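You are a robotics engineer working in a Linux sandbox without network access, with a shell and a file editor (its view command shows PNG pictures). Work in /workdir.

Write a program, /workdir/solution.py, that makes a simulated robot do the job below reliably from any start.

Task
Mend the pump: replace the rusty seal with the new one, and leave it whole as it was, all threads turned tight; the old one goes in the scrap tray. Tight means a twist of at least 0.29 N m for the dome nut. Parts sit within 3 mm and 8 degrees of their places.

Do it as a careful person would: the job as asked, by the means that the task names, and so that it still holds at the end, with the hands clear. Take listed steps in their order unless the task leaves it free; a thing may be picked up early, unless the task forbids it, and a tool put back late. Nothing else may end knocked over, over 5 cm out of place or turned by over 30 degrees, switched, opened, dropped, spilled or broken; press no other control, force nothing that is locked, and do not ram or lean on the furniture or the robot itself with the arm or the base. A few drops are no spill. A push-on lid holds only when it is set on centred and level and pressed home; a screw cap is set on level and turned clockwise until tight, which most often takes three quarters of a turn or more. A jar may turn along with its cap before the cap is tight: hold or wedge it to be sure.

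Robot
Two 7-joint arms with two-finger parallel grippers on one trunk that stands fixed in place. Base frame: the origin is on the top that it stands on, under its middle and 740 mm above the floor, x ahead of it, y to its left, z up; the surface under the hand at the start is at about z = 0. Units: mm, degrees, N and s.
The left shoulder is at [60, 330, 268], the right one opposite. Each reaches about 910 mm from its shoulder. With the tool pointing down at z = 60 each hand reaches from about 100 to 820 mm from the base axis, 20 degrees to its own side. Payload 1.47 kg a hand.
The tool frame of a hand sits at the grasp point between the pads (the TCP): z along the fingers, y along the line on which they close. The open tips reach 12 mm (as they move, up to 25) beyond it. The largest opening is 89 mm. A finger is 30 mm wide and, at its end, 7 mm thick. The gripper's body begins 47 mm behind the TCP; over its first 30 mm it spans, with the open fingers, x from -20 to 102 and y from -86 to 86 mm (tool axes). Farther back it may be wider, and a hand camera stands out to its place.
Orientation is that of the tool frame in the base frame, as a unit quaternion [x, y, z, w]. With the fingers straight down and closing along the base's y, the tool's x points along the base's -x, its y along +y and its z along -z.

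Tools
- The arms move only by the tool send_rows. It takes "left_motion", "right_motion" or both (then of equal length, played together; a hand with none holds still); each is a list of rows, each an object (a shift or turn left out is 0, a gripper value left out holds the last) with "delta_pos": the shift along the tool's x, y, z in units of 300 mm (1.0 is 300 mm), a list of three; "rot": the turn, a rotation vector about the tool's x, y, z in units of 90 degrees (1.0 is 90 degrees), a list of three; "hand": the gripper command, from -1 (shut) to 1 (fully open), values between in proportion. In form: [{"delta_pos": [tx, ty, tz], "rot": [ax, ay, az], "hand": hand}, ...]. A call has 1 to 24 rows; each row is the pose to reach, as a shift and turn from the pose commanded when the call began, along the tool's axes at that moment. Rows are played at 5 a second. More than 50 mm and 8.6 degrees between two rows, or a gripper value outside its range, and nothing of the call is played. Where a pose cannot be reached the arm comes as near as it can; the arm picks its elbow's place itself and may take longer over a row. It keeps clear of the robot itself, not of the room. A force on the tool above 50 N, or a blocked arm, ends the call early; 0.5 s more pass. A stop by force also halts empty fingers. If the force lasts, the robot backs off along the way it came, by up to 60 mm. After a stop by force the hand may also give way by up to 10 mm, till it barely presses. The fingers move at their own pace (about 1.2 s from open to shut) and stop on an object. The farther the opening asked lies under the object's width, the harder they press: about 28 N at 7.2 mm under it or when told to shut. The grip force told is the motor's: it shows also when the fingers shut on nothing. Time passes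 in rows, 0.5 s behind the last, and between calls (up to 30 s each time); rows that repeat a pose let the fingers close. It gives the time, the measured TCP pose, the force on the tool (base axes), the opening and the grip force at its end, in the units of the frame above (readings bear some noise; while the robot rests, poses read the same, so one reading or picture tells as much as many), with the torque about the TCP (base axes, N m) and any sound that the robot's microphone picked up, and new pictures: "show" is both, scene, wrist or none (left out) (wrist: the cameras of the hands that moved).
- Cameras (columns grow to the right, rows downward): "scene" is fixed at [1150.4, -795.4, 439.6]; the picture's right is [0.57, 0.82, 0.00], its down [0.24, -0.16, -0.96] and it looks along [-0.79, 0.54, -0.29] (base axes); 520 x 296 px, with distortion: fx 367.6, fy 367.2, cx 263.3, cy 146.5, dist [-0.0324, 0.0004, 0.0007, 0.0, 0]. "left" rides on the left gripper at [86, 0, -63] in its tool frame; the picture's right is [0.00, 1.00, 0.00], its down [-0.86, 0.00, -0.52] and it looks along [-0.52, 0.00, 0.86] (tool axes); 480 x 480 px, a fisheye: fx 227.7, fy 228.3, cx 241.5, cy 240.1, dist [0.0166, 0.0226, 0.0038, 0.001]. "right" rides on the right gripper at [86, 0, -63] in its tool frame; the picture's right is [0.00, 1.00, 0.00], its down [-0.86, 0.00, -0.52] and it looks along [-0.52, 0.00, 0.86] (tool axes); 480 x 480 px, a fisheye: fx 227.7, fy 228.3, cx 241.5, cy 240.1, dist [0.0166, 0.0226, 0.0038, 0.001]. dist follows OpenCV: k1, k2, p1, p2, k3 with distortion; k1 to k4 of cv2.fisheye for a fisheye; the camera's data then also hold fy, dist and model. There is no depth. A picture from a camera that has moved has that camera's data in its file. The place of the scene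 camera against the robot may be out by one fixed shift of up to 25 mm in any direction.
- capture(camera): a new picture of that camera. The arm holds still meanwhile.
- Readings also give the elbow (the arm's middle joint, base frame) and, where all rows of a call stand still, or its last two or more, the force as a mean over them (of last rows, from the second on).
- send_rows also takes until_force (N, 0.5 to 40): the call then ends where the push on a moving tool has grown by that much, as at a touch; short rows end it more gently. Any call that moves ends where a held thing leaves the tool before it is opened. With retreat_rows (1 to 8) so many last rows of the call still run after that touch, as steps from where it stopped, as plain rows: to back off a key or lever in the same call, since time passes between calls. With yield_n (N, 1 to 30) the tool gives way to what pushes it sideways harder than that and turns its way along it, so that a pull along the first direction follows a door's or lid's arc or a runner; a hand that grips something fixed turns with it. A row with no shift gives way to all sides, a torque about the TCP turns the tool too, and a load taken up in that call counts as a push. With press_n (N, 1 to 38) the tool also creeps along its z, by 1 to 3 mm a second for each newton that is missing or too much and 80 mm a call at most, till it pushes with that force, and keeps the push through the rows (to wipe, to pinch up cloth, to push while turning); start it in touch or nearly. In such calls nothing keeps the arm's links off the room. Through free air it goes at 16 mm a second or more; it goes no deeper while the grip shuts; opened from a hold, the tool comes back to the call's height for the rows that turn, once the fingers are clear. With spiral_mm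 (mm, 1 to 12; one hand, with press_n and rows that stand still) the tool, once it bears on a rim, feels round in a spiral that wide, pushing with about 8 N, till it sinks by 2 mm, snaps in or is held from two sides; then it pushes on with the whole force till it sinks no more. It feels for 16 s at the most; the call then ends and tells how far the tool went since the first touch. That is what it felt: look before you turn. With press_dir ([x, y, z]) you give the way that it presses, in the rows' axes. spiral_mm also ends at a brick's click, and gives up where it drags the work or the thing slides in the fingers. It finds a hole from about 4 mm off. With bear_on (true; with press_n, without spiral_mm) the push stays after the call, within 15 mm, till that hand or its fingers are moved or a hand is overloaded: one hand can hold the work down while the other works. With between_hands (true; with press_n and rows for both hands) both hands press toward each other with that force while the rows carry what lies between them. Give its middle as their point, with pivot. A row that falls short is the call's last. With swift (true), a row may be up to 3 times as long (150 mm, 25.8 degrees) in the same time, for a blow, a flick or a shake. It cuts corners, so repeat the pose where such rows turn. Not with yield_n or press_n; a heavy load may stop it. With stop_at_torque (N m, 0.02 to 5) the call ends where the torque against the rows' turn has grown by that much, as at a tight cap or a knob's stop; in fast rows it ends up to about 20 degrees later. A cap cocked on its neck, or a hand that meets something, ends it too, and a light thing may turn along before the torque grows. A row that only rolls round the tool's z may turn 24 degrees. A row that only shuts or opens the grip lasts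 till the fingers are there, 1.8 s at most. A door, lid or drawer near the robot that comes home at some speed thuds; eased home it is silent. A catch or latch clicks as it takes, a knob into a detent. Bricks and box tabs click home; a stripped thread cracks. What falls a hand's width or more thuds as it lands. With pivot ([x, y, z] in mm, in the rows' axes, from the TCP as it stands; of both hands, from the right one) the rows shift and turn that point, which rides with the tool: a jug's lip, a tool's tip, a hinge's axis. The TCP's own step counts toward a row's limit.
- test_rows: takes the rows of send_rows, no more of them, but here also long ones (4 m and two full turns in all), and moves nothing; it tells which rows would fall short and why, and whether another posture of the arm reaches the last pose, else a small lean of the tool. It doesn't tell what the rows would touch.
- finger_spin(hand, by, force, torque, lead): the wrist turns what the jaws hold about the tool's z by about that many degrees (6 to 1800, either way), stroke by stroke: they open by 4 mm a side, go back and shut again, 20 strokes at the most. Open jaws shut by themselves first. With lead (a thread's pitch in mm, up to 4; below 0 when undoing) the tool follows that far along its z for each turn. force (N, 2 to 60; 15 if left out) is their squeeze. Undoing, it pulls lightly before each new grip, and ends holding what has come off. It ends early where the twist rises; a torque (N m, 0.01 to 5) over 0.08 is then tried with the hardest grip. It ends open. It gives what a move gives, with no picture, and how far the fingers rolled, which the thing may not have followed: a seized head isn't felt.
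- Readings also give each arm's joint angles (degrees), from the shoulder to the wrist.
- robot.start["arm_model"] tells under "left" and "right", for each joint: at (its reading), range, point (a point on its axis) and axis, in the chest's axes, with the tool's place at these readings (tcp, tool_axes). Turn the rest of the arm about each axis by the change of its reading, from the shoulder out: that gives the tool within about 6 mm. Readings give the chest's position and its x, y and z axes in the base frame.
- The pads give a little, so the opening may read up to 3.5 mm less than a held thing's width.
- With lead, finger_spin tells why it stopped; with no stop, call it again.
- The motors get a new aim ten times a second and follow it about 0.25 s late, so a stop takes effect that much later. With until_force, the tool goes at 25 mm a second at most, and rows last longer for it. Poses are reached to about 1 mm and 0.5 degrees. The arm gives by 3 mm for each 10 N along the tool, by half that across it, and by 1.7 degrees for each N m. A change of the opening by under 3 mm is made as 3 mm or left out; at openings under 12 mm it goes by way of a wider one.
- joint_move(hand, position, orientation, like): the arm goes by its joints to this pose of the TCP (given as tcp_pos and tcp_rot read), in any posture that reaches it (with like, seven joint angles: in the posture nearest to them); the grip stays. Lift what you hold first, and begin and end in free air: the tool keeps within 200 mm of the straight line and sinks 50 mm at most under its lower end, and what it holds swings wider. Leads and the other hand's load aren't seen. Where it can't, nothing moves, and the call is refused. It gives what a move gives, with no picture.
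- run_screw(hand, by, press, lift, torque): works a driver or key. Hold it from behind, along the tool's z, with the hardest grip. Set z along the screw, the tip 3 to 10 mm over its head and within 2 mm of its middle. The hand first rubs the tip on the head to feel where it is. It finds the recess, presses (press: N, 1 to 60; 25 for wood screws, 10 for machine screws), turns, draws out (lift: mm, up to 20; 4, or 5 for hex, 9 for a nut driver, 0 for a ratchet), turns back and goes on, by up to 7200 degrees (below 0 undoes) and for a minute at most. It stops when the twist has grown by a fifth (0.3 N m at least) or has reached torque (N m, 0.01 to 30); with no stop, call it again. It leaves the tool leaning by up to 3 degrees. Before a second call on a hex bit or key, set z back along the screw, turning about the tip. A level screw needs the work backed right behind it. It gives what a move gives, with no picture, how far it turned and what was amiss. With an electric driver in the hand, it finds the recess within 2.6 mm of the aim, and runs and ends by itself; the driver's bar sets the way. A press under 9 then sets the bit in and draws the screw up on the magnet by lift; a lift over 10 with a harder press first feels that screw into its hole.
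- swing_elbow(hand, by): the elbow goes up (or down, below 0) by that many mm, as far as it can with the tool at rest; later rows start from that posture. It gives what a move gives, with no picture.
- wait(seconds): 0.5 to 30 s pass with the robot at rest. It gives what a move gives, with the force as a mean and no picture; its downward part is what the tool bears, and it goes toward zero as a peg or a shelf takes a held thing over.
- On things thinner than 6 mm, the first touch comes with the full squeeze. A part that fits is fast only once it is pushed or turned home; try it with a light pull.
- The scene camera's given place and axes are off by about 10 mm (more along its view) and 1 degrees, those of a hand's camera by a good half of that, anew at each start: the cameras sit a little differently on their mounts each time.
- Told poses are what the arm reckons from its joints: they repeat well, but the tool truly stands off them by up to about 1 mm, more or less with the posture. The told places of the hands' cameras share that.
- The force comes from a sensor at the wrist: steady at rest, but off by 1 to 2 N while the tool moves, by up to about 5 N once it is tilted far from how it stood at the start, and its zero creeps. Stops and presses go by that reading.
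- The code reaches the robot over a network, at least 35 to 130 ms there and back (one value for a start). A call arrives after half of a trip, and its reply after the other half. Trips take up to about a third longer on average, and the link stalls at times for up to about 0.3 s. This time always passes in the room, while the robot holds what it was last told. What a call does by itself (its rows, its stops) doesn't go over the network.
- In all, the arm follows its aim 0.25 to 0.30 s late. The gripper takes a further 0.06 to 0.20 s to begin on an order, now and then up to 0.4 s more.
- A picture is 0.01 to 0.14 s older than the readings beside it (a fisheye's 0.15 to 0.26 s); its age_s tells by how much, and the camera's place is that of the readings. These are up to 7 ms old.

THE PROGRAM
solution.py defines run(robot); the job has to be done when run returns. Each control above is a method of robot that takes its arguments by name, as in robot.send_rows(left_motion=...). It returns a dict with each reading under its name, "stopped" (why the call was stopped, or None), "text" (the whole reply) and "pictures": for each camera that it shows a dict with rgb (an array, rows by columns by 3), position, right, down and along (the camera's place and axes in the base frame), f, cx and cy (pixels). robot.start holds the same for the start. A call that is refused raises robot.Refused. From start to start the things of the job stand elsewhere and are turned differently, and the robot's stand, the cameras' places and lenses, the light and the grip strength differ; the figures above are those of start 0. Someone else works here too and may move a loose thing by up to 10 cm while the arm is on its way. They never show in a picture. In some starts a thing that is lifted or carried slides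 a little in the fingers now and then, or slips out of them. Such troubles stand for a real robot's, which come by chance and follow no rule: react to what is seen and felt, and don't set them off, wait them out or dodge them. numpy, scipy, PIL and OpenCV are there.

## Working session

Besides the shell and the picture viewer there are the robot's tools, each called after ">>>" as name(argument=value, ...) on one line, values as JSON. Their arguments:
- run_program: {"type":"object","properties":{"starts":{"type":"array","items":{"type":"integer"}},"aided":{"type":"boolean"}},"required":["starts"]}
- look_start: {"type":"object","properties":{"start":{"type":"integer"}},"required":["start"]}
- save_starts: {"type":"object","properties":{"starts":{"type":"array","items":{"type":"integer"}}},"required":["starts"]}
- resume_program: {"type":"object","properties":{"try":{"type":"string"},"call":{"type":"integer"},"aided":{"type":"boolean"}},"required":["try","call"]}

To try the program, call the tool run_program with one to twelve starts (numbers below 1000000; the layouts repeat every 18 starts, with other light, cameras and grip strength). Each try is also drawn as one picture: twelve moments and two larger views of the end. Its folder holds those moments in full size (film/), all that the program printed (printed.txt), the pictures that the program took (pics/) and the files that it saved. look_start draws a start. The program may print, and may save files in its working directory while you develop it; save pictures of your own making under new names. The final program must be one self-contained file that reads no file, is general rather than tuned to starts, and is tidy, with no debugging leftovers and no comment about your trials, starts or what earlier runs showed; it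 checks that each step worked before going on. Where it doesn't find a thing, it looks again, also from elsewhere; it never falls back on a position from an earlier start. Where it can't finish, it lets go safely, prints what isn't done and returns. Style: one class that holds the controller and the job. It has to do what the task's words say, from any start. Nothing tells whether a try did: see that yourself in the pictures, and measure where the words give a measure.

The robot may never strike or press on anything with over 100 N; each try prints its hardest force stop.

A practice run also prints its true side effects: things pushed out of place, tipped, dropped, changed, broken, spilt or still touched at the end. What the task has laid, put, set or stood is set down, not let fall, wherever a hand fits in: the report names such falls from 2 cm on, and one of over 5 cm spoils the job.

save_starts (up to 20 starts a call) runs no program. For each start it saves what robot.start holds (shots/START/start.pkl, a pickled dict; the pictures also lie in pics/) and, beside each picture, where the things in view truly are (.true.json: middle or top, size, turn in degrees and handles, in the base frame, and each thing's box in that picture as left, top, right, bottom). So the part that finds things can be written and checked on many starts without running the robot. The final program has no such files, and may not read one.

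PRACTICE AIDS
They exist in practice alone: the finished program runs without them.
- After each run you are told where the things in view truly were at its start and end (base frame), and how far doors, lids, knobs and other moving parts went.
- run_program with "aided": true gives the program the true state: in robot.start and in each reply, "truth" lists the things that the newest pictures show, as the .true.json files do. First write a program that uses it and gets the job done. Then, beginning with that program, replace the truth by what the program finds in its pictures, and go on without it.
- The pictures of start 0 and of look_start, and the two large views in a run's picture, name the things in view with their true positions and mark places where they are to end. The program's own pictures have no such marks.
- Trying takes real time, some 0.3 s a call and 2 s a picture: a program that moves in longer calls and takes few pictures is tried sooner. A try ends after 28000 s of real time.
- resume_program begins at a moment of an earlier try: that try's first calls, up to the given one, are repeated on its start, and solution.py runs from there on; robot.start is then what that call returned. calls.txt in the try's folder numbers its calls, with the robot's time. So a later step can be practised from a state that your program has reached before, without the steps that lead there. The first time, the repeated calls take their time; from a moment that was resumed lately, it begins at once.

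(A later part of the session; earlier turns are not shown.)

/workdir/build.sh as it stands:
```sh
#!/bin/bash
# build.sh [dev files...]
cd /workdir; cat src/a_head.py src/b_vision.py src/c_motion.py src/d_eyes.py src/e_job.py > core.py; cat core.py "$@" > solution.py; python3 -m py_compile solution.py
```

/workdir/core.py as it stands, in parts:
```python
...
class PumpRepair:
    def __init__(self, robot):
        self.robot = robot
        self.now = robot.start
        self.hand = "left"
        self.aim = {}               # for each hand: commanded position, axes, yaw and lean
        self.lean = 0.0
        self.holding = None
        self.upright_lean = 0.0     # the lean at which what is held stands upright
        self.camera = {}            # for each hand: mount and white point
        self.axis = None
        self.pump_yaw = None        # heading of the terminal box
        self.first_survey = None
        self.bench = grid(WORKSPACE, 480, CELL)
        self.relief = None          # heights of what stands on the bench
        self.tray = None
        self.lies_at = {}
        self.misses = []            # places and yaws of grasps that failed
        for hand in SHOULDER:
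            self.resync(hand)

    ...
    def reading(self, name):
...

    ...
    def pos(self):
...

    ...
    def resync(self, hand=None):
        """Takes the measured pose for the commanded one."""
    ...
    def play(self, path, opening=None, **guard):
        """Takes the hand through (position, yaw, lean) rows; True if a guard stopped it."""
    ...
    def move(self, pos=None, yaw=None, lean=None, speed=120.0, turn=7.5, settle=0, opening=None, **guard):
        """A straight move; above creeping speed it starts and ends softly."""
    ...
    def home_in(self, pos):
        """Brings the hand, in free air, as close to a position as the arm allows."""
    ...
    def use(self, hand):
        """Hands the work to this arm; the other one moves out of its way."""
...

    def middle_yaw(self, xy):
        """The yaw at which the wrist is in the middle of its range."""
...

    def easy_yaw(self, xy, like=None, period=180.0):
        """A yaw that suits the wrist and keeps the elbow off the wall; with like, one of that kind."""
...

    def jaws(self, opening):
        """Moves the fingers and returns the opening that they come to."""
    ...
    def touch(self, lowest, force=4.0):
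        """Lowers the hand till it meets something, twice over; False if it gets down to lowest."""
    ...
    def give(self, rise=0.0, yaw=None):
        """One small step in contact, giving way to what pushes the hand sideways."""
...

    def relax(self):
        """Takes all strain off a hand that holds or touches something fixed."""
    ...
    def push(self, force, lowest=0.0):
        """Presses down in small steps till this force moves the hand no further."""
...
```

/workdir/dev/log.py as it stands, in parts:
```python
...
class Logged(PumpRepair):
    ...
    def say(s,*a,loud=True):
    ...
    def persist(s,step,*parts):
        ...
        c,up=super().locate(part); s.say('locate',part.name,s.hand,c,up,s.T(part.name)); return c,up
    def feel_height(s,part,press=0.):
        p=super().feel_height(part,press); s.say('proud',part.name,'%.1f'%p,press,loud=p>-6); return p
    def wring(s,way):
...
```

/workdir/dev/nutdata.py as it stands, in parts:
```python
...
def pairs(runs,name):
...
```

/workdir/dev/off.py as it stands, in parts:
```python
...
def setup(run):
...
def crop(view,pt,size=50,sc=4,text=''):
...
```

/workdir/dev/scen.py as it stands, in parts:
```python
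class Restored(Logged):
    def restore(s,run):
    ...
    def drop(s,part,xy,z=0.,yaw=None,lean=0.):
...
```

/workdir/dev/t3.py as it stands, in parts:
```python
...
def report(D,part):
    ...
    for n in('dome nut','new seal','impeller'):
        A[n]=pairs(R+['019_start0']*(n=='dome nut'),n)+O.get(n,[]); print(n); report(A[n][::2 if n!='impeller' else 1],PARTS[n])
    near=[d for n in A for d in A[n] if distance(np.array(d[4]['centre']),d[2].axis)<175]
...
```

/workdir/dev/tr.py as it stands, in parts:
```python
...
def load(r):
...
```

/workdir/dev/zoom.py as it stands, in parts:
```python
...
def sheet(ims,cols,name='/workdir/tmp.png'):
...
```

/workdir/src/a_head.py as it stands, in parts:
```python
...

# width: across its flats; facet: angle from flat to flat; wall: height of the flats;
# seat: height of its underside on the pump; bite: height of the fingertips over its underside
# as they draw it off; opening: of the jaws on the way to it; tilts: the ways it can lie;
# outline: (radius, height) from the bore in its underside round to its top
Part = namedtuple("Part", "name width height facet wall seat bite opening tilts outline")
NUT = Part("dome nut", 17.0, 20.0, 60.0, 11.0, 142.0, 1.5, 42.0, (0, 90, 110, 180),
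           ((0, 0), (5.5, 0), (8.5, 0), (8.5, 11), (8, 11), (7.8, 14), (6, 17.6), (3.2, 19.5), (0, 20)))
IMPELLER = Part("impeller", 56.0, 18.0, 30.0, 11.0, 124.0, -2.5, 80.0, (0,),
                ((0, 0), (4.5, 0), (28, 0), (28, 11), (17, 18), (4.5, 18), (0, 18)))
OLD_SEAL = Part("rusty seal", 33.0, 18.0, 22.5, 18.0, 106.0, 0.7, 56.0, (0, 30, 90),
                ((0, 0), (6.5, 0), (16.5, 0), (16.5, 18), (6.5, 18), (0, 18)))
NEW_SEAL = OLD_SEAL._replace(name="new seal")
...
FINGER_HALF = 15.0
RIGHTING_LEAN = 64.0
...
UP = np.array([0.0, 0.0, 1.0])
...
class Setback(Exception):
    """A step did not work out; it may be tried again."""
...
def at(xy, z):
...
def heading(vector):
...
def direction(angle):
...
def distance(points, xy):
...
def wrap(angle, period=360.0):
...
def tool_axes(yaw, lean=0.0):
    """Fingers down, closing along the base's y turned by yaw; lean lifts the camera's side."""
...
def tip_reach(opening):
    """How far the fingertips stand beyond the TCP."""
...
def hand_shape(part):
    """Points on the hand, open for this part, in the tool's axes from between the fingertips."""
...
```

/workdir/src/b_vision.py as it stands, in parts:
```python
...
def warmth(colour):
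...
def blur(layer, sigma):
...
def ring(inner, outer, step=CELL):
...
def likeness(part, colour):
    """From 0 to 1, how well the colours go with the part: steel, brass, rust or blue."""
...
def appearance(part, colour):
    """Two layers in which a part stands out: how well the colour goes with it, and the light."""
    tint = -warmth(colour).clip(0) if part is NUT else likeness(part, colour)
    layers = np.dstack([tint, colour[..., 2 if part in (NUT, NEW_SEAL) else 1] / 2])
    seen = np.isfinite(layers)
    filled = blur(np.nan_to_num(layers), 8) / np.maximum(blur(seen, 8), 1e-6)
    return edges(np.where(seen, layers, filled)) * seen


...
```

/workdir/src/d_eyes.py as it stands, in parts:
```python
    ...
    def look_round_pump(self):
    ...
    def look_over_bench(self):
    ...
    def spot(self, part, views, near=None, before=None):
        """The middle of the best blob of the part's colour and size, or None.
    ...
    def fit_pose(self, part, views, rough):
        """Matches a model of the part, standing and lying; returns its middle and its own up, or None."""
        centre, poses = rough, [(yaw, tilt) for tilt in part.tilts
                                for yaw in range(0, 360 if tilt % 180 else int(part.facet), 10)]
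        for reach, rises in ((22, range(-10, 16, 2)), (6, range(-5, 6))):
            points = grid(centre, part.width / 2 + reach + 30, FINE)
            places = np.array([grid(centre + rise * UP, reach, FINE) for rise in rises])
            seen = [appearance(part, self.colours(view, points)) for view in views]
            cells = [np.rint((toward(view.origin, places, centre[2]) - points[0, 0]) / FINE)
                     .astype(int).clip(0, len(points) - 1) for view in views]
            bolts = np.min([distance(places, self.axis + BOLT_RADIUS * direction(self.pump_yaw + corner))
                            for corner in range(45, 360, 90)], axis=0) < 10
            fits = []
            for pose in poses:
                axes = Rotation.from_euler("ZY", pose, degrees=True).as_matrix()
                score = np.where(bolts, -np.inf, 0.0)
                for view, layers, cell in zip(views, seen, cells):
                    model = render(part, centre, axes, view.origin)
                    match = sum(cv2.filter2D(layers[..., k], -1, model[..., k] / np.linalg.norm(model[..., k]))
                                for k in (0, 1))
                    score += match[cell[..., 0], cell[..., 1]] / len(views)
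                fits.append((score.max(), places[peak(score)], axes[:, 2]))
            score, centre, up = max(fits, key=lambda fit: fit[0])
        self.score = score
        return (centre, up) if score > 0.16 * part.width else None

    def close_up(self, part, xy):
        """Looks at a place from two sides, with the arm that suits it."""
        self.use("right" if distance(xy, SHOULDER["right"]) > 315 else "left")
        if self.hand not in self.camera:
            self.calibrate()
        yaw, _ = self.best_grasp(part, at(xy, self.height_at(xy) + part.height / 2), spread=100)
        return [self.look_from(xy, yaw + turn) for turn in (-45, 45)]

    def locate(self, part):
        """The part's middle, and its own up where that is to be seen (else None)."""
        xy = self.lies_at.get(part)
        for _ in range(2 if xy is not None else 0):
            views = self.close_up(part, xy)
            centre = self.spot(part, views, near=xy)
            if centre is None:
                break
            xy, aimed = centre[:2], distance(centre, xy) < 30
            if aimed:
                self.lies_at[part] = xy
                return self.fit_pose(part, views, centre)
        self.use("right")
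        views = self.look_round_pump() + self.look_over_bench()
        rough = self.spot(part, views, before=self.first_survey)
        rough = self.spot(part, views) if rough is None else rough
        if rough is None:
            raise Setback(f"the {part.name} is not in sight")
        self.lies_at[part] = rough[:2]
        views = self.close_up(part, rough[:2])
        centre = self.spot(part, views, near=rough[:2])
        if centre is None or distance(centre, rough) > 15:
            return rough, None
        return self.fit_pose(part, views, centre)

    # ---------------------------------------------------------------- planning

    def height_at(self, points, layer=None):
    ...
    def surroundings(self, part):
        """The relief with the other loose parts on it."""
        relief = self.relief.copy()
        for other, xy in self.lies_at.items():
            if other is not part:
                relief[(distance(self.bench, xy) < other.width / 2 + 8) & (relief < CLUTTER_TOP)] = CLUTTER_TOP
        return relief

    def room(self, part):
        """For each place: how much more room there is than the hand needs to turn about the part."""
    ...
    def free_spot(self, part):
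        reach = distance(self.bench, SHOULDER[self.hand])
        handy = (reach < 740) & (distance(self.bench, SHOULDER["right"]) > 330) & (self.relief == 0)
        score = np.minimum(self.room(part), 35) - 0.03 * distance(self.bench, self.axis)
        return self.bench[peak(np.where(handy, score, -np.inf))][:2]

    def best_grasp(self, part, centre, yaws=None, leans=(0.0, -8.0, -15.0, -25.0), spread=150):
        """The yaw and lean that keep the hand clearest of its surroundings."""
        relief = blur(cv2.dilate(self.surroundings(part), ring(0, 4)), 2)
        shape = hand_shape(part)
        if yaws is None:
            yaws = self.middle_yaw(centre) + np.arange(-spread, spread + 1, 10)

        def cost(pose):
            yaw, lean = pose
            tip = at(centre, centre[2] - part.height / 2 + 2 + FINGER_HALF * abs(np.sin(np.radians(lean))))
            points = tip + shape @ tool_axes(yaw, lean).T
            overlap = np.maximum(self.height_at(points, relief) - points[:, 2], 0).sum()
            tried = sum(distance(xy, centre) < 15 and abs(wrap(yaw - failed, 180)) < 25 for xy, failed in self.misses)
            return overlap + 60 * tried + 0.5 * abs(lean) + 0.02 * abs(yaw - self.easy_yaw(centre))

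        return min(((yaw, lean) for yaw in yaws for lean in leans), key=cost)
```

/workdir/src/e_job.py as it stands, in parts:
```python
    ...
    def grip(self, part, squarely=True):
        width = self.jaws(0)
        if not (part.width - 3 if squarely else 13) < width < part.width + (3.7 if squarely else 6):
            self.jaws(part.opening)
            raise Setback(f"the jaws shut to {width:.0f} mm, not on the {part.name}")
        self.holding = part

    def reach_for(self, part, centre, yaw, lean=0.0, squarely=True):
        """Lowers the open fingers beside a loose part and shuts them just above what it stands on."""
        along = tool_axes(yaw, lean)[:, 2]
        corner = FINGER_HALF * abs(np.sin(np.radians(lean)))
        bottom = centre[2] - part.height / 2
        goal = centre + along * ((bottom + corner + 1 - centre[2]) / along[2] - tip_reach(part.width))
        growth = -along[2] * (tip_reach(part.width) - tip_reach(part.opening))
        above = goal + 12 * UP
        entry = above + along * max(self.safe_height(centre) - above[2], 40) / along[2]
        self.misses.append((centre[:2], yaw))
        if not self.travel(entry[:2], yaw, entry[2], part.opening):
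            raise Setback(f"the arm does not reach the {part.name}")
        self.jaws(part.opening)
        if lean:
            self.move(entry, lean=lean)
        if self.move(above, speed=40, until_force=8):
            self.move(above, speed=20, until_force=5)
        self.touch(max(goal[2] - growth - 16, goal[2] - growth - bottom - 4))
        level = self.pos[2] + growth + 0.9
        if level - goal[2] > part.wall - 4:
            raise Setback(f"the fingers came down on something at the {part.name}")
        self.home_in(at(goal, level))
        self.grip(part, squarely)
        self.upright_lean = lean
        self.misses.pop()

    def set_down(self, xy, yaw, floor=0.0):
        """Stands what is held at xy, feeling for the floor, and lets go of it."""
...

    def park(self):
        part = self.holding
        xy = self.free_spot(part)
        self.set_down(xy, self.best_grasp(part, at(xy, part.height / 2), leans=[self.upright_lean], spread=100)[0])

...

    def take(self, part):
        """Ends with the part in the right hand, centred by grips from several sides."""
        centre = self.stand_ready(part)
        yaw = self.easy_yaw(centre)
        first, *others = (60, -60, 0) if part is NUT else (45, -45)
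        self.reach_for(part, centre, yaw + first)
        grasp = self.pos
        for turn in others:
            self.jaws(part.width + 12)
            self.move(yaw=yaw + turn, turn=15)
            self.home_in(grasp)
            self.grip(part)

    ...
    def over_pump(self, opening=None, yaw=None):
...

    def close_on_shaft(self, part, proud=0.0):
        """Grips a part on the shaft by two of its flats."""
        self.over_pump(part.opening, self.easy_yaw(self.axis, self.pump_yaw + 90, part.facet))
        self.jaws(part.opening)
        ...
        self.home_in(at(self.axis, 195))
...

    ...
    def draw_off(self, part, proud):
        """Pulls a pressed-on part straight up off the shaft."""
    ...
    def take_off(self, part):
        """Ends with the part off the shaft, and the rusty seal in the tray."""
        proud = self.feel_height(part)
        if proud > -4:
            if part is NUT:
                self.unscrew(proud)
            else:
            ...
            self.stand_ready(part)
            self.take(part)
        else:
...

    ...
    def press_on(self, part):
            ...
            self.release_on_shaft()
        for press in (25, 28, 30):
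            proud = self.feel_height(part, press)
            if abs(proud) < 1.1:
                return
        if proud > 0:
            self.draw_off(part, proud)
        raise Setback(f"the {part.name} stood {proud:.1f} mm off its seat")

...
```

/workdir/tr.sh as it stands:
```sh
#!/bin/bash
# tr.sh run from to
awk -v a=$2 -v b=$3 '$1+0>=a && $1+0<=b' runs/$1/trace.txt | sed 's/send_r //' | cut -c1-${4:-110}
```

```bash
cd /workdir && python3 - <<'EOF'
def sub(p,a,b):
    s=open(p).read(); assert a in s,(p,a[:50]); open(p,'w').write(s.replace(a,b))
def cut(p,a,b,new):
    s=open(p).read(); i=s.index(a); j=s.index(b,i) if b else len(s); open(p,'w').write(s[:i]+new+s[j:])
sub('src/d_eyes.py',"""        self.score = score
        return (centre, up) if score > 0.16 * part.width else None""","""        self.score = score
        return (centre, up) if score > 2.0 + 0.04 * part.width else None""")
cut('src/d_eyes.py','    def locate(','    # ---------------------------------------------------------------- planning','''    def clues(self, part):
        """Yields places where the part seems to be, each with two close views of it."""
        xy = self.lies_at.pop(part, self.axis)
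        if distance(xy, self.axis) > 100:
            views = self.close_up(part, xy)
            rough = self.spot(part, views, near=xy)
            if rough is not None:
                yield rough, views if distance(rough, xy) < 30 else self.close_up(part, rough[:2])
        self.use("right")
        survey = self.look_round_pump() + self.look_over_bench()
        for before in (self.first_survey, None):
            rough = self.spot(part, survey, before=before)
            if rough is not None:
                yield rough, self.close_up(part, rough[:2])

    def locate(self, part):
        """The part's middle and its own up."""
        for rough, views in self.clues(part):
            pose = self.fit_pose(part, views, rough)
            if pose is not None:
                self.lies_at[part] = pose[0][:2]
                return pose
        raise Setback(f"the {part.name} is not in sight")

''')
cut('src/e_job.py','    def park(','    def take(','''    def park(self, turns=range(-100, 101, 10)):
        """Sets what is held down in a clear place, with the wrist at the best of these turns."""
        part = self.holding
        xy = self.free_spot(part)
        yaws = self.middle_yaw(xy) + np.array(turns)
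        self.set_down(xy, self.best_grasp(part, at(xy, part.height / 2), yaws, [self.upright_lean])[0])

    def move_to_clear_place(self, part, centre, up):
        """Takes a part however it lies, and sets it down one step nearer to standing upright."""
        if abs(up[2]) > 0.5:
            self.reach_for(part, centre, *self.best_grasp(part, centre), squarely=False)
            if up[2] < 0:
                self.upright_lean = RIGHTING_LEAN
            self.park()
            return
        # held across, with its top toward the camera, it comes upright as the hand leans over
        middle, period = self.middle_yaw(centre), 360 if part is NUT else 180
        turns = wrap(heading(up) + np.arange(0, 360, 90) - middle)
        righting = wrap(heading(up) + 180 - middle, period)
        if self.hand == "right" and abs(righting) < 140 and self.height_at(centre, self.room(part)) > 0:
            flush = centre + up * (FINGER_HALF - part.height / 2) * np.sign(-up[:2] @ direction(middle + righting))
            self.reach_for(part, flush, middle + righting, squarely=False)
            self.upright_lean = RIGHTING_LEAN
            self.park()
        else:
            yaw, lean = self.best_grasp(part, centre, middle + turns[abs(turns) < 150])
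            self.reach_for(part, centre, yaw, lean, squarely=False)
            self.park([np.clip(wrap(yaw - middle - righting, period), -100, 100)])

    def stand_ready(self, part):
        """Sees to it that the part stands upright where the right hand has room; returns its middle."""
        for _ in range(6):
            centre, up = self.locate(part)
            if up[2] > 0.95 and self.hand == "right" and self.height_at(centre, self.room(part)) > 0:
                return at(centre, self.height_at(centre) + part.height / 2)
            self.move_to_clear_place(part, centre, up)
        raise Setback(f"could not stand the {part.name} in a clear place")

''')
sub('src/e_job.py',"part.width + (3.7 if squarely else 6)","part.width + (3.7 if squarely else 7)")
sub('src/e_job.py',"bottom = centre[2] - part.height / 2","bottom = max(centre[2] - part.height / 2, 0)")
sub('src/e_job.py',"""            self.stand_ready(part)
            self.take(part)""","""            self.take(part)""")
sub('src/d_eyes.py',"- 0.03 * distance(self.bench, self.axis)","- 0.06 * distance(self.bench, self.axis)")
EOF
cat > dev/s2.py <<'EOF'
class Scenario(Restored):
    def main(s):
        s.restore('018_start2'); s.axis=np.array([388.9,-247.3])
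        for gap,dy,mode in((12,0,'give'),(12,90,'give'),(14,0,'give'),(17,90,'give'),(12,0,'press'),(17,0,'press'),(22,0,'press'),(14,90,'press')):
            s.over_pump(gap,s.easy_yaw(s.axis)+dy); s.jaws(gap); s.home_in(at(s.axis,195)); s.touch(155)
            out=[]
            if mode=='give':
                for k in range(14):
                    f=s.give(-1.5); out.append('%.0f:%.1f:%.1f'%(f[2],s.pos[2],s.width))
                    if f[2]>43 or s.now['stopped']: break
            else:
                for n in(25,32,38):
                    s.play([(s.aim['right'][0],s.yaw,0.)]*12,press_n=n); s.resync(); out.append('%s:%s:%.1f'%(s.reading('force'),s.pos,s.width))
            s.say(gap,dy,mode,*out)
            s.resync(); s.relax(); s.move(at(s.axis,200),speed=60)
EOF
./build.sh dev/log.py dev/scen.py dev/s2.py
```

```text
(no output)
```

>>> resume_program(try="018_start2", call=471, aided=true)

```text
start 2: the program ran to its end; ended at 1126 s after 185 calls; force stops 0; side effects: none; picture: runs/020_start2/film.png
truly, at the start (base frame, mm): new seal middle [186.0, -186.0, 21.0], turned 50.0 degrees; impeller middle [389.0, -247.0, 133.0], turned 135.0 degrees; dome nut middle [389.0, -247.0, 152.0], turned 135.0 degrees; rusty seal middle [389.0, -247.0, 115.0], turned 135.0 degrees; scrap tray top [537.0, -481.0, 4.0], turned 135.0 degrees; coolant pump middle [389.0, -247.0, 76.0], turned 135.0 degrees; leaflet middle [300.0, -663.0, 133.0], turned 136.0 degrees
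truly, at the end (base frame, mm): new seal middle [390.0, -247.0, 115.0], turned 81.0 degrees; impeller middle [390.0, -247.0, 133.0], turned 137.0 degrees; dome nut middle [337.0, -30.0, 10.0], turned -2.0 degrees; rusty seal middle [536.0, -481.0, 13.0], turned 135.0 degrees; scrap tray top [538.0, -481.0, 4.0], turned 135.0 degrees; coolant pump middle [389.0, -247.0, 76.0], turned 135.0 degrees; pump spanner middle [575.0, -218.0, 25.0], turned 118.0 degrees; spanner rest middle [575.0, -218.0, 11.0], turned 118.0 degrees; spares board middle [171.0, -170.0, 6.0], turned 139.0 degrees; scrap tray middle [538.0, -481.0, 14.0], turned 135.0 degrees; leaflet middle [300.0, -663.0, 133.0], turned 136.0 degrees
0 t875 axis [ 388.8 -247.6] yaw 44.6 ([389.0, -247.0, 76.0], 135.0, 0) seal [ 184. -184.] tray [ 530.5 -476.5]
22 t904 12 0 give 3:170.9:11.5 6:170.9:11.5 8:170.7:11.5 12:170.7:11.5 15:170.9:11.5 19:170.7:12.1 20:170.6:11.5 19:169.3:11.5 20:167.3:11.5 21:167.3:11.5 26:167.2:12.1 27:167.1:12.1 28:167.0:12.4 32:166.9:12.4
54 t942 12 90 give 6:167.1:11.5 8:167.1:12.1 10:167.1:12.1 13:167.1:12.1 15:167.0:12.1 18:167.0:12.1 21:167.0:12.1 24:167.0:12.1 26:167.0:12.1 30:167.0:12.1 31:167.0:12.4 35:166.9:12.4 36:166.9:12.4 39:166.9:12.8
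87 t981 14 0 give 3:167.1:14.8 7:167.1:14.8 8:166.8:13.1 12:166.8:13.7 14:166.8:13.7 18:166.8:13.7 20:166.8:13.7 24:166.8:14.0 26:166.8:14.0 29:166.7:14.4 30:166.7:14.4 33:166.7:14.4 35:166.6:14.4 38:166.6:14.8
120 t1020 17 90 give 5:167.1:16.4 6:167.1:16.4 8:167.1:16.4 12:167.1:16.4 14:167.0:16.7 18:167.0:16.7 20:167.0:16.7 24:166.9:17.3 26:166.9:17.3 29:166.9:17.3 31:166.9:17.6 34:166.8:17.6 36:166.8:18.0 39:166.3:22.0
   ! 123 stopped in row 2 (right hand): the held thing left the tool; the commanded pose is now the measured one
134 t1046 12 0 press [-13.   -3.4  25.1]:[ 389.5 -247.4  166.9]:9.5 [-14.   -5.3  30.8]:[ 389.6 -247.4  166.9]:9.5 [-17.4  -6.3  37.2]:[ 389.6 -247.3  166.9]:9.5
   ! 144 stopped in row 3 (right hand): the held thing left the tool; the commanded pose is now the measured one
153 t1074 17 0 press [-9.8 -1.8 25.1]:[ 390.1 -246.4  167. ]:17.6 [-12.6  -0.8  31.4]:[ 390.2 -246.3  166.9]:18.0 [-15.7  -1.   37.7]:[ 390.2 -246.   167. ]:18.4
   ! 171 stopped in row 1 (right hand): the held thing left the tool; the commanded pose is now the measured one
171 t1099 22 0 press [-7.8 -2.1 24.1]:[ 389.9 -246.9  162.6]:23.2 [-11.   -5.   31.9]:[ 390.8 -246.9  162.6]:23.9 [-0.5  0.9  2.2]:[ 389.8 -247.8  162.8]:22.0
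181 t1121 14 90 press [-9.1 -2.8 23.8]:[ 390.1 -246.9  166.9]:14.8 [-11.2  -5.3  31.9]:[ 391.6 -246.6  166.9]:13.7 [-13.8  -5.9  38.5]:[ 391.5 -246.7  166.9]:14.0
   ! 184 stopped in row 2 (right hand): the held thing left the tool; the commanded pose is now the measured one
elbow min -286 t 1126.1 calls 185 cpu 6
```

```bash
cd /workdir && python3 dev/tr.py | cut -c1-230; python3 - <<'EOF'
from dev.tr import load
import glob
for r in sorted(glob.glob('runs/018_*')):
    step=None; rows={}
    for x in load(r):
        if isinstance(x,str):
            if x.startswith('STEP'): step=x[5:]
        elif step and step.startswith('take_off') and 'nut' not in step and x['F'][2]<-4.5: rows.setdefault(step,[]).append(x)
    for s,v in rows.items(): print(r[5:],s,'y',v[0]['y'],'w',v[0]['w'],' '.join('%.0f:%.0f'%(x['p'][2],-x['F'][2]) for x in v))
EOF
```

```text
015_start2 imp y 144 w 57.6 143:5 143:12 143:14 143:19 146:20 148:19 152:18
015_start2 old y 144 w 33.7 131:7 132:9 134:10 137:11 140:9 144:8
015_start4 imp y 161 w 56.8 142:7 142:12 142:17 144:18 147:19 147:23 147:29 147:33 148:33 149:33 155:25 165:5
015_start4 old y 161 w 33.1 131:5 131:11 133:11 136:11 138:11 142:8 146:7
016_start0 imp y 144 w 57.7 142:7 142:12 142:18 142:20 144:21 146:24 149:22 154:17 157:18
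016_start0 imp y 144 w 56.9 143:7 143:12 143:17 144:21 145:21 147:21 149:22 150:30 156:18 158:19 161:19
016_start0 imp y 144 w 56.9 142:5 142:11 142:15 144:17 145:22 148:21 149:22 149:27 151:22 158:19
016_start1 imp y 144 w 57.6 143:5 143:13 143:16 143:21 144:24 146:22 151:21 155:17
016_start1 old y 144 w 33.5 132:5 132:11 134:13 136:12 139:11 144:9
016_start10 imp y 144 w 57.5 142:8 142:14 143:16 146:16
016_start10 old y 144 w 33.6 131:6 132:12 132:15 136:13 139:13 141:14 147:6
016_start12 imp y 144 w 57.5 142:8 142:12 143:19 145:20 148:19 150:19 154:16
016_start12 old y 144 w 33.7 132:5 134:6 140:6
016_start3 imp y 144 w 57.6 143:6 143:13 143:17 144:20 146:20 150:18 155:15
016_start3 old y 144 w 33.7 132:6 132:11 135:12 138:11 140:11 144:9
016_start5 imp y 145 w 57.8 142:11 143:14 143:18 146:18 148:17 151:16
016_start5 old y 144 w 33.4 132:5 134:6 137:6 140:6 142:6
016_start6 imp y 144 w 57.8 142:12 143:15 143:19 146:17 150:16 155:10
016_start6 old y 144 w 33.4 132:10 134:9 136:9 139:10 143:7
016_start7 imp y 144 w 57.5 143:7 143:11 143:14 144:18 146:17 150:16 156:10
016_start7 old y 144 w 33.6 131:7 131:11 132:13 134:13 139:10 142:10
018_start0 take_off impeller y 135 w 56.2 144:6 144:10 144:12 144:16 144:17 145:21 145:22 146:23 150:21 151:22 153:22 154:22
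018_start0 take_off rusty seal y 135 w 32.8 132:8 132:10 132:12 133:13 134:13 137:12 139:13 140:13 142:13 145:10
018_start2 take_off impeller y 135 w 56.0 143:5 143:8 143:12 143:15 144:18 145:18 146:18 150:15 150:18 151:18 153:18 154:18 159:7
018_start2 take_off rusty seal y 135 w 32.8 131:6 131:8 134:9 135:9 137:9 139:9 140:9 141:9 145:5
018_start7 take_off impeller y 135 w 55.9 143:6 143:8 143:13 143:14 143:16 144:17 146:18 148:17 151:17 152:16 156:11
018_start7 take_off rusty seal y 135 w 32.9 131:6 131:9 132:12 133:11 135:11 137:11 138:11 140:11 141:11 145:6
```

```bash
cd /workdir && cat > dev/ed.py <<'EOF'
def sub(p,a,b):
    p='/workdir/src/'+p+'.py'; s=open(p).read(); assert s.count(a)==1,(p,s.count(a),a[:60]); open(p,'w').write(s.replace(a,b))
def cut(p,a,b,new):
    p='/workdir/src/'+p+'.py'; s=open(p).read(); i=s.index(a); j=s.index(b,i) if b else len(s); open(p,'w').write(s[:i]+new+s[j:])
EOF
python3 - <<'EOF'
from dev.ed import *
cut('e_job','    def feel_height(','    def close_on_shaft(','''    def feel_height(self, part, press=0.0, gap=17.0):
        """How far the part's top stands above its right height; far below 0 if it is not there.

        It is felt with a fingertip on each side of the shaft, the nut with the fingers shut."""
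        gap = 0.0 if part is NUT else gap
        self.over_pump(gap)
        self.jaws(gap)
        self.home_in(at(self.axis, 195))
        right = part.seat + part.height + tip_reach(gap)
        if self.touch(right - 7) and press:
            self.push(press)
        proud = self.pos[2] - right
        self.relax()
        self.move(at(self.axis, 200), speed=60)
        return proud - self.as_found.get(part.seat, 0.0)

''')
sub('c_motion','''        self.lies_at = {}
''','''        self.lies_at = {}
        self.as_found = {}          # for each seat: how proud its part stood before it was touched
''')
sub('e_job','''        proud = self.feel_height(part)
        if proud > -4:
            if part is NUT:''','''        proud = self.feel_height(part)
        self.as_found.setdefault(part.seat, proud if abs(proud) < 2 else 0.0)
        if proud > -4:
            if part is NUT:''')
sub('e_job','''        for press in (25, 28, 30):
            proud = self.feel_height(part, press)
            if abs(proud) < 1.1:
                return
        if proud > 0:
            self.draw_off(part, proud)
''','''        proud = self.feel_height(part, 25)
        for press in (31, 37):
            if proud > 0.8:
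                # the closer together the fingertips are, the harder they can push
                proud = self.feel_height(part, press, gap=12.0 if part is IMPELLER else 16.0)
        if abs(proud) <= 1.2:
            return
        if proud > 0:
            self.draw_off(part, proud)
''')
EOF
sed -i 's/def feel_height(s,part,press=0.):/def feel_height(s,part,press=0.,**k):/; s/super().feel_height(part,press)/super().feel_height(part,press,**k)/; s/s.say(.locate.,part.name,s.hand,c,up,/s.say("locate",part.name,s.hand,c,up,"%.1f"%s.score,/' dev/log.py
cat > dev/s1.py <<'EOF'
class Scenario(Restored):
    def main(s):
        s.restore('018_start7'); s.lies_at[NUT]=np.array([378.,-20.]); s.axis=np.array([389.,-247.3])
        for xy,z,lean in (((375,-200),200,0),((385,-225),200,0),((400,-185),200,0),((340,-30),90,35),((350,-200),200,0),((520,-350),150,0),((389,-247),200,0)):
            if not s.persist(s.take,NUT): return
            s.drop(NUT,np.array(xy,float),z,lean=lean)
        s.persist(s.take,NUT); s.park()
EOF
./build.sh dev/log.py dev/scen.py dev/s1.py
```

```text
(no output)
```

>>> resume_program(try="018_start7", call=83, aided=true)

```text
start 7: the program ran to its end; ended at 643 s after 184 calls; force stops 0; side effects: none; picture: runs/021_start7/film.png
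truly, at the start (base frame, mm): new seal middle [276.0, -90.0, 15.0], turned -29.0 degrees; impeller middle [389.0, -247.0, 133.0], turned 135.0 degrees; dome nut middle [389.0, -247.0, 152.0], turned 135.0 degrees; rusty seal middle [389.0, -247.0, 115.0], turned 135.0 degrees; scrap tray top [537.0, -481.0, 4.0], turned 135.0 degrees; leaflet middle [434.0, -691.0, 133.0], turned 142.0 degrees; scrap tray middle [537.0, -481.0, 14.0], turned 135.0 degrees; coolant pump middle [389.0, -247.0, 76.0], turned 135.0 degrees; spares board middle [188.0, -63.0, 6.0], turned 146.0 degrees
truly, at the end (base frame, mm): new seal middle [284.0, -89.0, 9.0], turned -35.0 degrees; impeller middle [389.0, -247.0, 133.0], turned 135.0 degrees; dome nut middle [264.0, -113.0, 9.0], turned 97.0 degrees; rusty seal middle [389.0, -247.0, 115.0], turned 135.0 degrees; scrap tray top [537.0, -481.0, 4.0], turned 135.0 degrees; spares board middle [188.0, -63.0, 6.0], turned 146.0 degrees; coolant pump middle [389.0, -247.0, 76.0], turned 135.0 degrees; scrap tray middle [537.0, -481.0, 14.0], turned 135.0 degrees; leaflet middle [434.0, -691.0, 133.0], turned 142.0 degrees; pump spanner middle [601.0, -328.0, 25.0], turned 124.0 degrees; spanner rest middle [601.0, -328.0, 11.0], turned 124.0 degrees
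0 t304 axis [ 388.9 -247.8] yaw 44.6 ([389.0, -247.0, 76.0], 135.0, 0) seal [280. -92.] tray [ 531.5 -476.5]
0 t304 STEP take dome nut
6 t316 locate dome nut right [378.  -20.5  10. ] [0. 0. 1.] 3.8 ([378.0, -20.0, 10.0], -6.0, 0)
32 t355 DROP dome nut [ 374.9 -199.9  200.4]
34 t356 STEP take dome nut
72 t430 locate dome nut left [245.5 -93.5   1. ] [-0.9  0.5  0. ] 4.1 ([264.0, -116.0, 9.0], 100.0, 117)
72 t430 reach dome nut [245.5 -93.5   1. ] -30 -25.0
Setback: the fingers came down on something at the dome nut
88 t460 locate dome nut left [249. -99.   3.] [-0.5 -0.9  0. ] 4.1 ([264.0, -114.0, 9.0], 97.0, 111)
88 t460 reach dome nut [249. -99.   3.] 60 -25.0
Setback: the fingers came down on something at the dome nut
103 t487 locate dome nut left [ 265.  -112.5    8. ] [-0.9 -0.2 -0.3] 4.0 ([265.0, -113.0, 9.0], 97.0, 103)
103 t487 reach dome nut [ 265.  -112.5    8. ] 10 -25.0
Setback: the fingers came down on something at the dome nut
118 t515 locate dome nut left [ 262.5 -113.5    9. ] [-0.9  0.  -0.3] 4.4 ([264.0, -113.0, 9.0], 97.0, 111)
118 t515 reach dome nut [ 262.5 -113.5    9. ] 0 -25.0
Setback: the fingers came down on something at the dome nut
133 t544 locate dome nut left [ 260.5 -113.5    9. ] [-1.  -0.2  0. ] 4.0 ([264.0, -113.0, 9.0], 97.0, 111)
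133 t544 reach dome nut [ 260.5 -113.5    9. ] 100 -15.0
Setback: the fingers came down on something at the dome nut
148 t571 locate dome nut left [ 262.5 -113.5    8. ] [-0.9 -0.2 -0.3] 3.8 ([264.0, -113.0, 9.0], 97.0, 111)
148 t571 reach dome nut [ 262.5 -113.5    8. ] 10 -25.0
Setback: the fingers came down on something at the dome nut
163 t600 locate dome nut left [ 260. -114.   10.] [-1.  -0.2  0. ] 4.3 ([264.0, -113.0, 9.0], 97.0, 111)
163 t600 reach dome nut [ 260. -114.   10.] 100 -15.0
Setback: the fingers came down on something at the dome nut
178 t627 locate dome nut left [ 262.5 -113.5    8. ] [-0.9 -0.2 -0.3] 3.8 ([264.0, -113.0, 9.0], 97.0, 111)
178 t627 reach dome nut [ 262.5 -113.5    8. ] 10 -25.0
Setback: the fingers came down on something at the dome nut
elbow min -321 t 643.3 calls 184 cpu 26
```

```bash
cd /workdir && python3 - <<'EOF'
from dev.off import *
a=setup('021_start7'); ims=[]
for i,p in enumerate(a.P):
    t=T(p).get('dome nut')
    if i>6 and t and 'left' in p['pictures'] and len(ims)<12:
        ims.append(crop(a.V([i])[0],t['centre'],66,3,f"{i} y{t['yaw']:.0f} t{t['tilt']} z{t['centre'][2]:.0f}"))
sheet(ims,4)
EOF
./tr.sh 021_start7 72 104 130
```

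```text
73 437.6 l [211.1, -73.7, 114.9] y343 F [-0.2, -0.2, 0.6] Tz 0.02 w 42.1 e402 l-0 
74 439.4 l [205.5, -69.9, 112.9] y330 F [-0.2, 0.1, 0.4] Tz 0.02 w 42.1 e412 l-0 
75 440.4 l [205.6, -70.0, 113.0] y330 F [-0.3, 0.2, 0.3] Tz 0.02 w 42.1 e412 l-0 
76 441.8 l [206.3, -69.7, 113.0] y330 F [-0.8, 0.2, -0.7] Tz 0.02 w 42.1 e368 l-25 
77 446.1 l [234.3, -86.4, 41.5] y330 F [-0.9, 0.1, -0.3] Tz 0.04 w 42.1 e353 l-25 
78 447.2 l [233.7, -86.5, 40.1] y330 F [-0.9, 0.2, -0.3] Tz 0.03 w 42.1 e352 l-25 U
79 448.2 l [233.5, -86.6, 40.0] y330 F [-1.1, 0.2, 0.2] Tz 0.05 w 42.1 e352 l-25 U
80 449.8 l [209.1, -70.5, 103.7] y330 F [-0.8, 0.1, -0.7] Tz 0.04 w 42.1 e346 l-25 
81 451.2 l [210.2, -70.0, 103.3] y330 F [-0.3, -0.1, 0.6] Tz 0.03 w 42.1 e402 l0 
82 452.1 l [234.4, -86.2, 97.7] y330 F [-0.4, 0.3, 0.5] Tz 0.02 w 42.1 e398 l0 
83 453.4 l [246.7, -93.1, 114.5] y329 F [-0.3, -0.1, 0.1] Tz 0.02 w 88.3 e399 l-0 
84 454.4 l [245.9, -93.2, 114.5] y329 F [-0.4, -0.1, 0.5] Tz 0.02 w 88.3 e399 l-0 
86 458.8 l [245.0, -93.8, 112.8] y58 F [-0.4, 0.0, 0.5] Tz 0.02 w 88.3 e332 l0 
87 459.8 l [244.9, -93.8, 112.8] y58 F [-0.3, 0.1, 0.4] Tz 0.02 w 88.3 e332 l0 
89 462.8 l [225.0, -141.2, 126.2] y60 F [-0.3, 0.6, 0.5] Tz 0.02 w 46.0 e318 l-0 
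90 463.7 l [224.6, -141.7, 126.7] y60 F [-0.4, 0.1, 0.6] Tz 0.02 w 42.1 e319 l-0 
91 465.2 l [224.8, -141.6, 121.0] y60 F [-0.6, -1.0, 1.5] Tz 0.01 w 42.1 e257 l-25 
92 470.2 l [243.2, -110.3, 42.6] y60 F [-0.3, -0.8, 3.5] Tz 0.02 w 42.1 e271 l-25 
93 471.3 l [243.8, -111.2, 41.2] y60 F [-0.4, -1.1, 2.3] Tz 0.01 w 42.1 e272 l-25 U
94 472.4 l [242.8, -110.6, 41.3] y60 F [-0.5, -0.9, 1.9] Tz 0.01 w 42.1 e272 l-25 U
95 474.2 l [228.6, -135.5, 104.5] y60 F [-0.6, -1.2, 1.2] Tz 0.02 w 42.1 e260 l-25 
96 475.9 l [229.8, -134.6, 126.8] y60 F [-0.4, -0.1, 0.1] Tz 0.03 w 41.6 e314 l-0 
97 476.9 l [242.8, -109.7, 124.5] y60 F [-0.5, -0.1, 0.4] Tz 0.01 w 42.1 e321 l-0 
98 481.1 l [249.6, -99.3, 120.6] y339 F [-0.7, -0.3, 0.1] Tz 0.02 w 88.3 e384 l0 
99 482.0 l [249.7, -99.4, 120.6] y339 F [-0.2, -0.1, 0.3] Tz 0.03 w 88.3 e383 l0 
101 486.4 l [249.1, -98.5, 120.7] y69 F [-0.3, 0.2, 0.3] Tz 0.02 w 88.3 e316 l-0 
102 487.4 l [249.0, -98.8, 120.8] y69 F [-0.3, 0.1, 0.2] Tz 0.02 w 88.3 e316 l-0 
104 492.6 l [213.9, -121.5, 132.0] y10 F [-0.4, 0.1, 0.2] Tz 0.02 w 42.1 e343 l-0 
```

View /workdir/tmp.png

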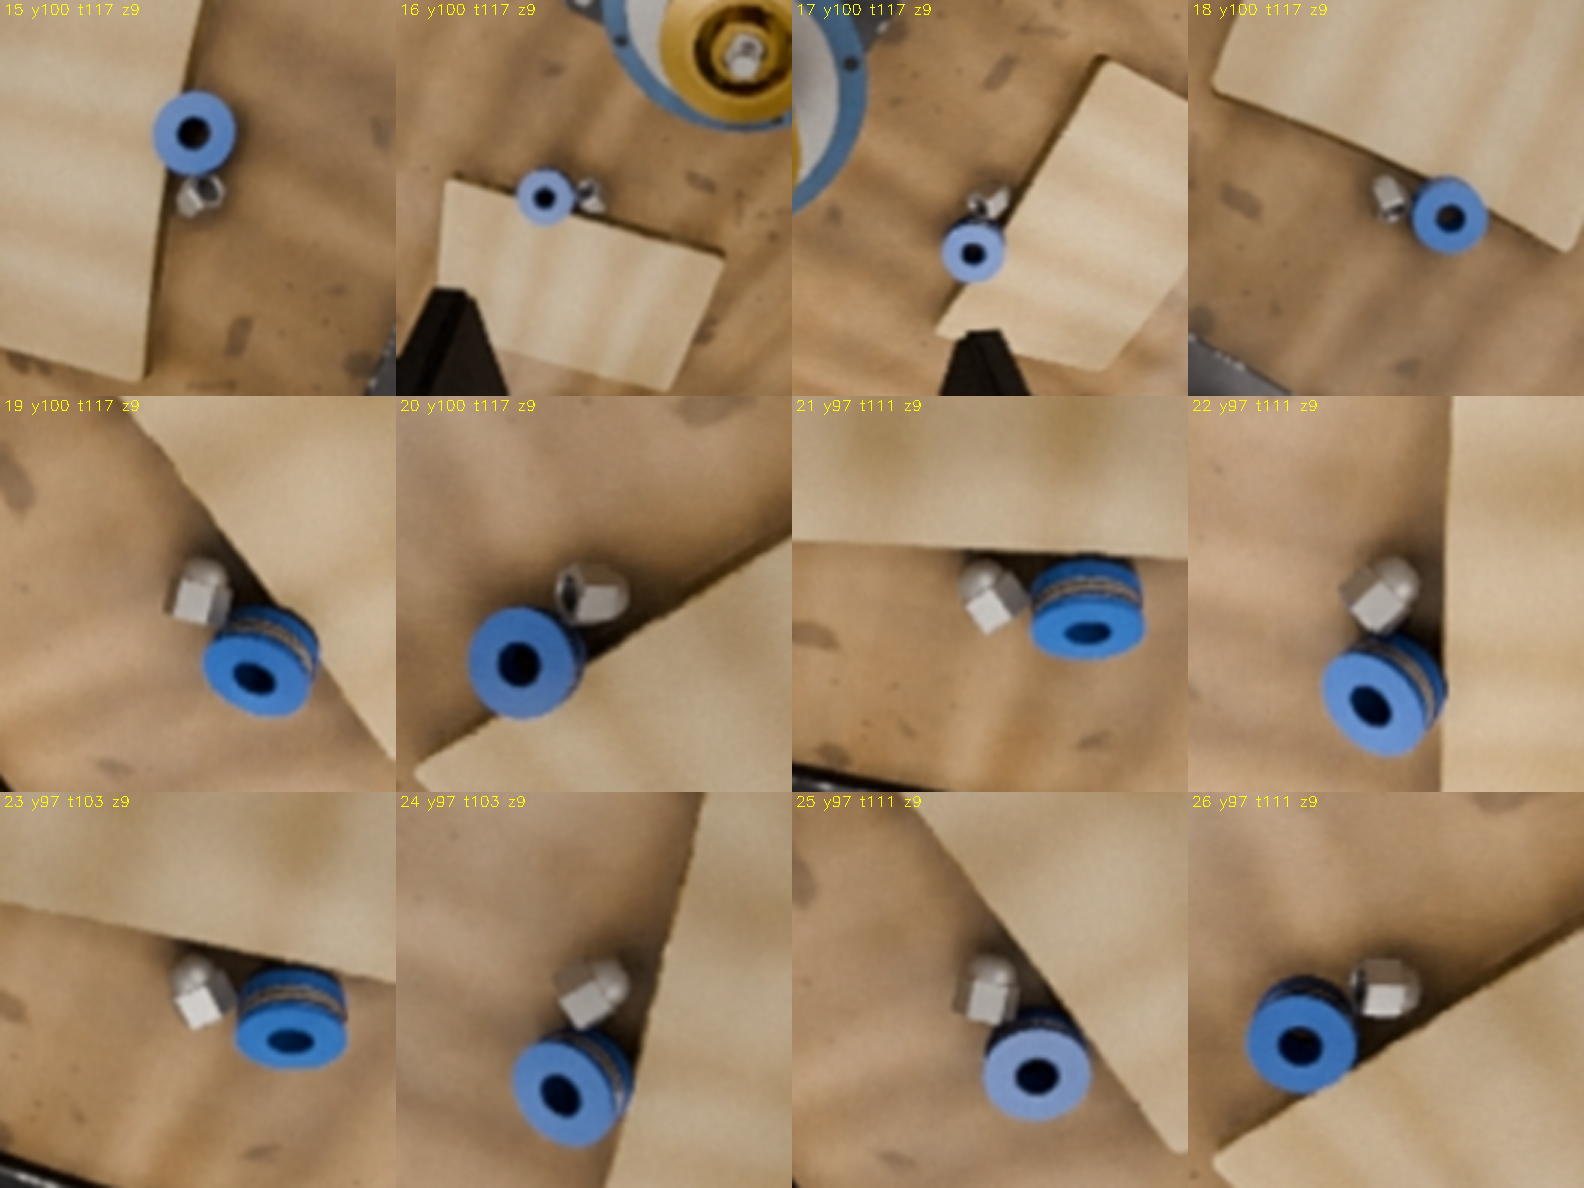

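```bash
cd /workdir && python3 - <<'EOF'
from dev.ed import *
sub('b_vision','''    tint = -warmth(colour).clip(0) if part is NUT else likeness(part, colour)
    layers = np.dstack([tint, colour[..., 2 if part in (NUT, NEW_SEAL) else 1] / 2])
''','''    if part is NUT:
        layers = np.dstack([-abs(warmth(colour)), colour.min(-1) / 2])
    else:
        layers = np.dstack([likeness(part, colour), colour[..., 2 if part is NEW_SEAL else 1] / 2])
''')
cut('d_eyes','    def best_grasp(',None,'''    def best_grasp(self, part, centre, up=UP, turns=range(-150, 151, 10), leans=(0.0, -8.0, -15.0, -25.0)):
        """The place, yaw and lean that keep the hand clearest of its surroundings."""
        relief = blur(cv2.dilate(self.surroundings(part), ring(0, 2)), 1.5)
        shape = hand_shape(part)

        def cost(grasp):
            place, yaw, lean = grasp
            slope = abs(np.sin(np.radians(lean)))
            tip = at(place, max(centre[2] - part.height / 2, 0) + 2 + FINGER_HALF * slope)
            points = tip + shape @ tool_axes(yaw, lean).T
            overlap = np.maximum(self.height_at(points, relief) - points[:, 2], 0).sum()
            aside = (place - centre)[:2] @ direction(yaw)
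            askew = abs(np.sin(np.radians(2 * (yaw - heading(up))))) * (abs(up[2]) < 0.5)
            tried = sum(distance(xy, centre) < 20 and abs(wrap(yaw - failed, 180)) < 25 for xy, failed in self.misses)
            return (overlap + 60 * tried + 20 * askew + 3 * (FINGER_HALF - aside) * slope + 0.3 * abs(aside)
                    + 0.02 * abs(yaw - self.easy_yaw(centre)))

        yaws = self.middle_yaw(centre) + np.array(turns)
        return min(((centre + at(aside * direction(yaw), 0), yaw, lean)
                    for yaw in yaws for lean in leans for aside in (0, -5, 5, -10, 10)), key=cost)

''')
sub('d_eyes','''        yaw, _ = self.best_grasp(part, at(xy, self.height_at(xy) + part.height / 2), spread=100)
''','''        _, yaw, _ = self.best_grasp(part, at(xy, part.height / 2), turns=range(-100, 101, 10))
''')
sub('d_eyes','''other.width / 2 + 8) & (relief''','''other.width / 2 + 3) & (relief''')
cut('e_job','    def park(','    def stand_ready(','''    def park(self, turns=range(-100, 101, 10)):
        """Sets what is held down in a clear place, with the wrist at the best of these turns."""
        part = self.holding
        xy = self.free_spot(part)
        _, yaw, _ = self.best_grasp(part, at(xy, part.height / 2), turns=turns, leans=[self.upright_lean])
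        self.set_down(xy, yaw)

    def move_to_clear_place(self, part, centre, up):
        """Takes a part however it lies, and sets it down one step nearer to standing upright."""
        # held across, with its top toward the camera, a lying part comes upright as the hand leans over
        middle, period = self.middle_yaw(centre), 360 if part is NUT else 180
        righting = wrap(heading(up) + 180 - middle, period)
        lying, roomy = abs(up[2]) < 0.5, self.hand == "right" and self.height_at(centre, self.room(part)) > 0
        if lying and roomy and abs(righting) < 140:
            yaw = middle + righting
            self.reach_for(part, centre - at(direction(yaw), 0) * (FINGER_HALF - part.height / 2), yaw, squarely=False)
        else:
            place, yaw, lean = self.best_grasp(part, centre, up)
            self.reach_for(part, place, yaw, lean, squarely=False)
            if lying:
                self.park([np.clip(wrap(yaw - middle - righting, period), -100, 100)])
                return
        if up[2] < 0.5:
            self.upright_lean = RIGHTING_LEAN
        self.park()

''')
sub('e_job','part.wall - 4','part.height - 5')
sub('a_head','facet: angle from flat to flat; wall: height of the flats;\n# seat: height of its underside on the pump; bite: height of the fingertips over its underside\n# as they draw it off; opening: of the jaws on the way to it; tilts: the ways it can lie;\n# outline:','facet: angle from flat to flat; seat: height of its underside on\n# the pump; bite: height of the fingertips over its underside as they draw it off;\n# opening: of the jaws on the way to it; tilts: the ways it can lie;\n# outline:')
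sub('a_head','facet wall seat','facet seat')
sub('a_head','60.0, 11.0, 142.0','60.0, 142.0'); sub('a_head','30.0, 11.0, 124.0','30.0, 124.0'); sub('a_head','22.5, 18.0, 106.0','22.5, 106.0')
EOF
./build.sh; python3 - <<'EOF'
from dev.t3 import *
D=pairs(['021_start7'],'dome nut'); report(D,NUT)
r,i,a,V,t=D[-1]; a.hand='left'; a.lies_at[NEW_SEAL]=np.array([284.,-89]); print(a.best_grasp(NUT,np.array([264.,-113,9]),at(direction(187),0)))
report(pairs(['019_start0'],'dome nut')[::3],NUT)
EOF
```

```text
021 7 true 0 -6.0 fit 0 0 [ 0. -1.  0.] score 3.8 2.0s r 228
021 19 true 117 100.0 fit 110 180 [-3.  4.  1.] score 3.5 2.0s r 182
021 21 true 111 97.0 fit 110 -170 [-0.5 -0.5 -2. ] score 3.9 2.0s r 183
021 23 true 103 97.0 fit 110 -170 [ 0.  0. -1.] score 4.3 2.0s r 183
021 25 true 111 97.0 fit 110 -170 [-1.5 -0.5  0. ] score 4.3 2.0s r 184
021 27 true 111 97.0 fit 110 -170 [-1.  -0.5 -1. ] score 3.9 2.0s r 184
021 29 true 111 97.0 fit 110 -170 [-1.5 -0.5 -1. ] score 3.9 2.0s r 184
021 31 true 111 97.0 fit 90 -170 [-4.  -0.5  1. ] score 4.0 2.0s r 184
021 33 true 111 97.0 fit 110 -170 [-1.  -0.5 -1. ] score 3.9 1.9s r 184
(array([ 256.9, -120. ,    9. ]), np.float64(224.72591035366963), -25.0)
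019 7 true 0 1.0 fit 0 0 [-0.5  1.   0. ] score 4.7 2.1s r 257
019 17 true 94 -68.0 fit 90 -160 [ 0.   0.5 -2. ] score 4.8 2.1s r 97
019 29 true 111 -167.0 fit 110 100 [ 0.5  2.  -1. ] score 6.7 2.1s r 282
019 35 true 90 -102.0 fit 90 -10 [ 0.5  1.  -1. ] score 5.2 2.1s r 265
019 49 true 90 -141.0 fit 90 -50 [ 0.5  0.5 -1. ] score 6.6 2.1s r 211
019 57 true 0 88.0 fit 0 0 [ 0.  1. -1.] score 4.8 2.1s r 260
019 63 true 90 111.0 fit 90 20 [ 0.5  2.  -1. ] score 5.9 2.0s r 245
019 69 true 90 -180.0 fit 90 -90 [-0.5  1.  -2. ] score 5.0 2.0s r 261
019 75 true 90 -180.0 fit 90 -90 [ 0.   0.5 -1. ] score 5.0 2.1s r 261
```

```bash
cd /workdir && ./build.sh dev/log.py dev/scen.py dev/s1.py
```

```text
(no output)
```

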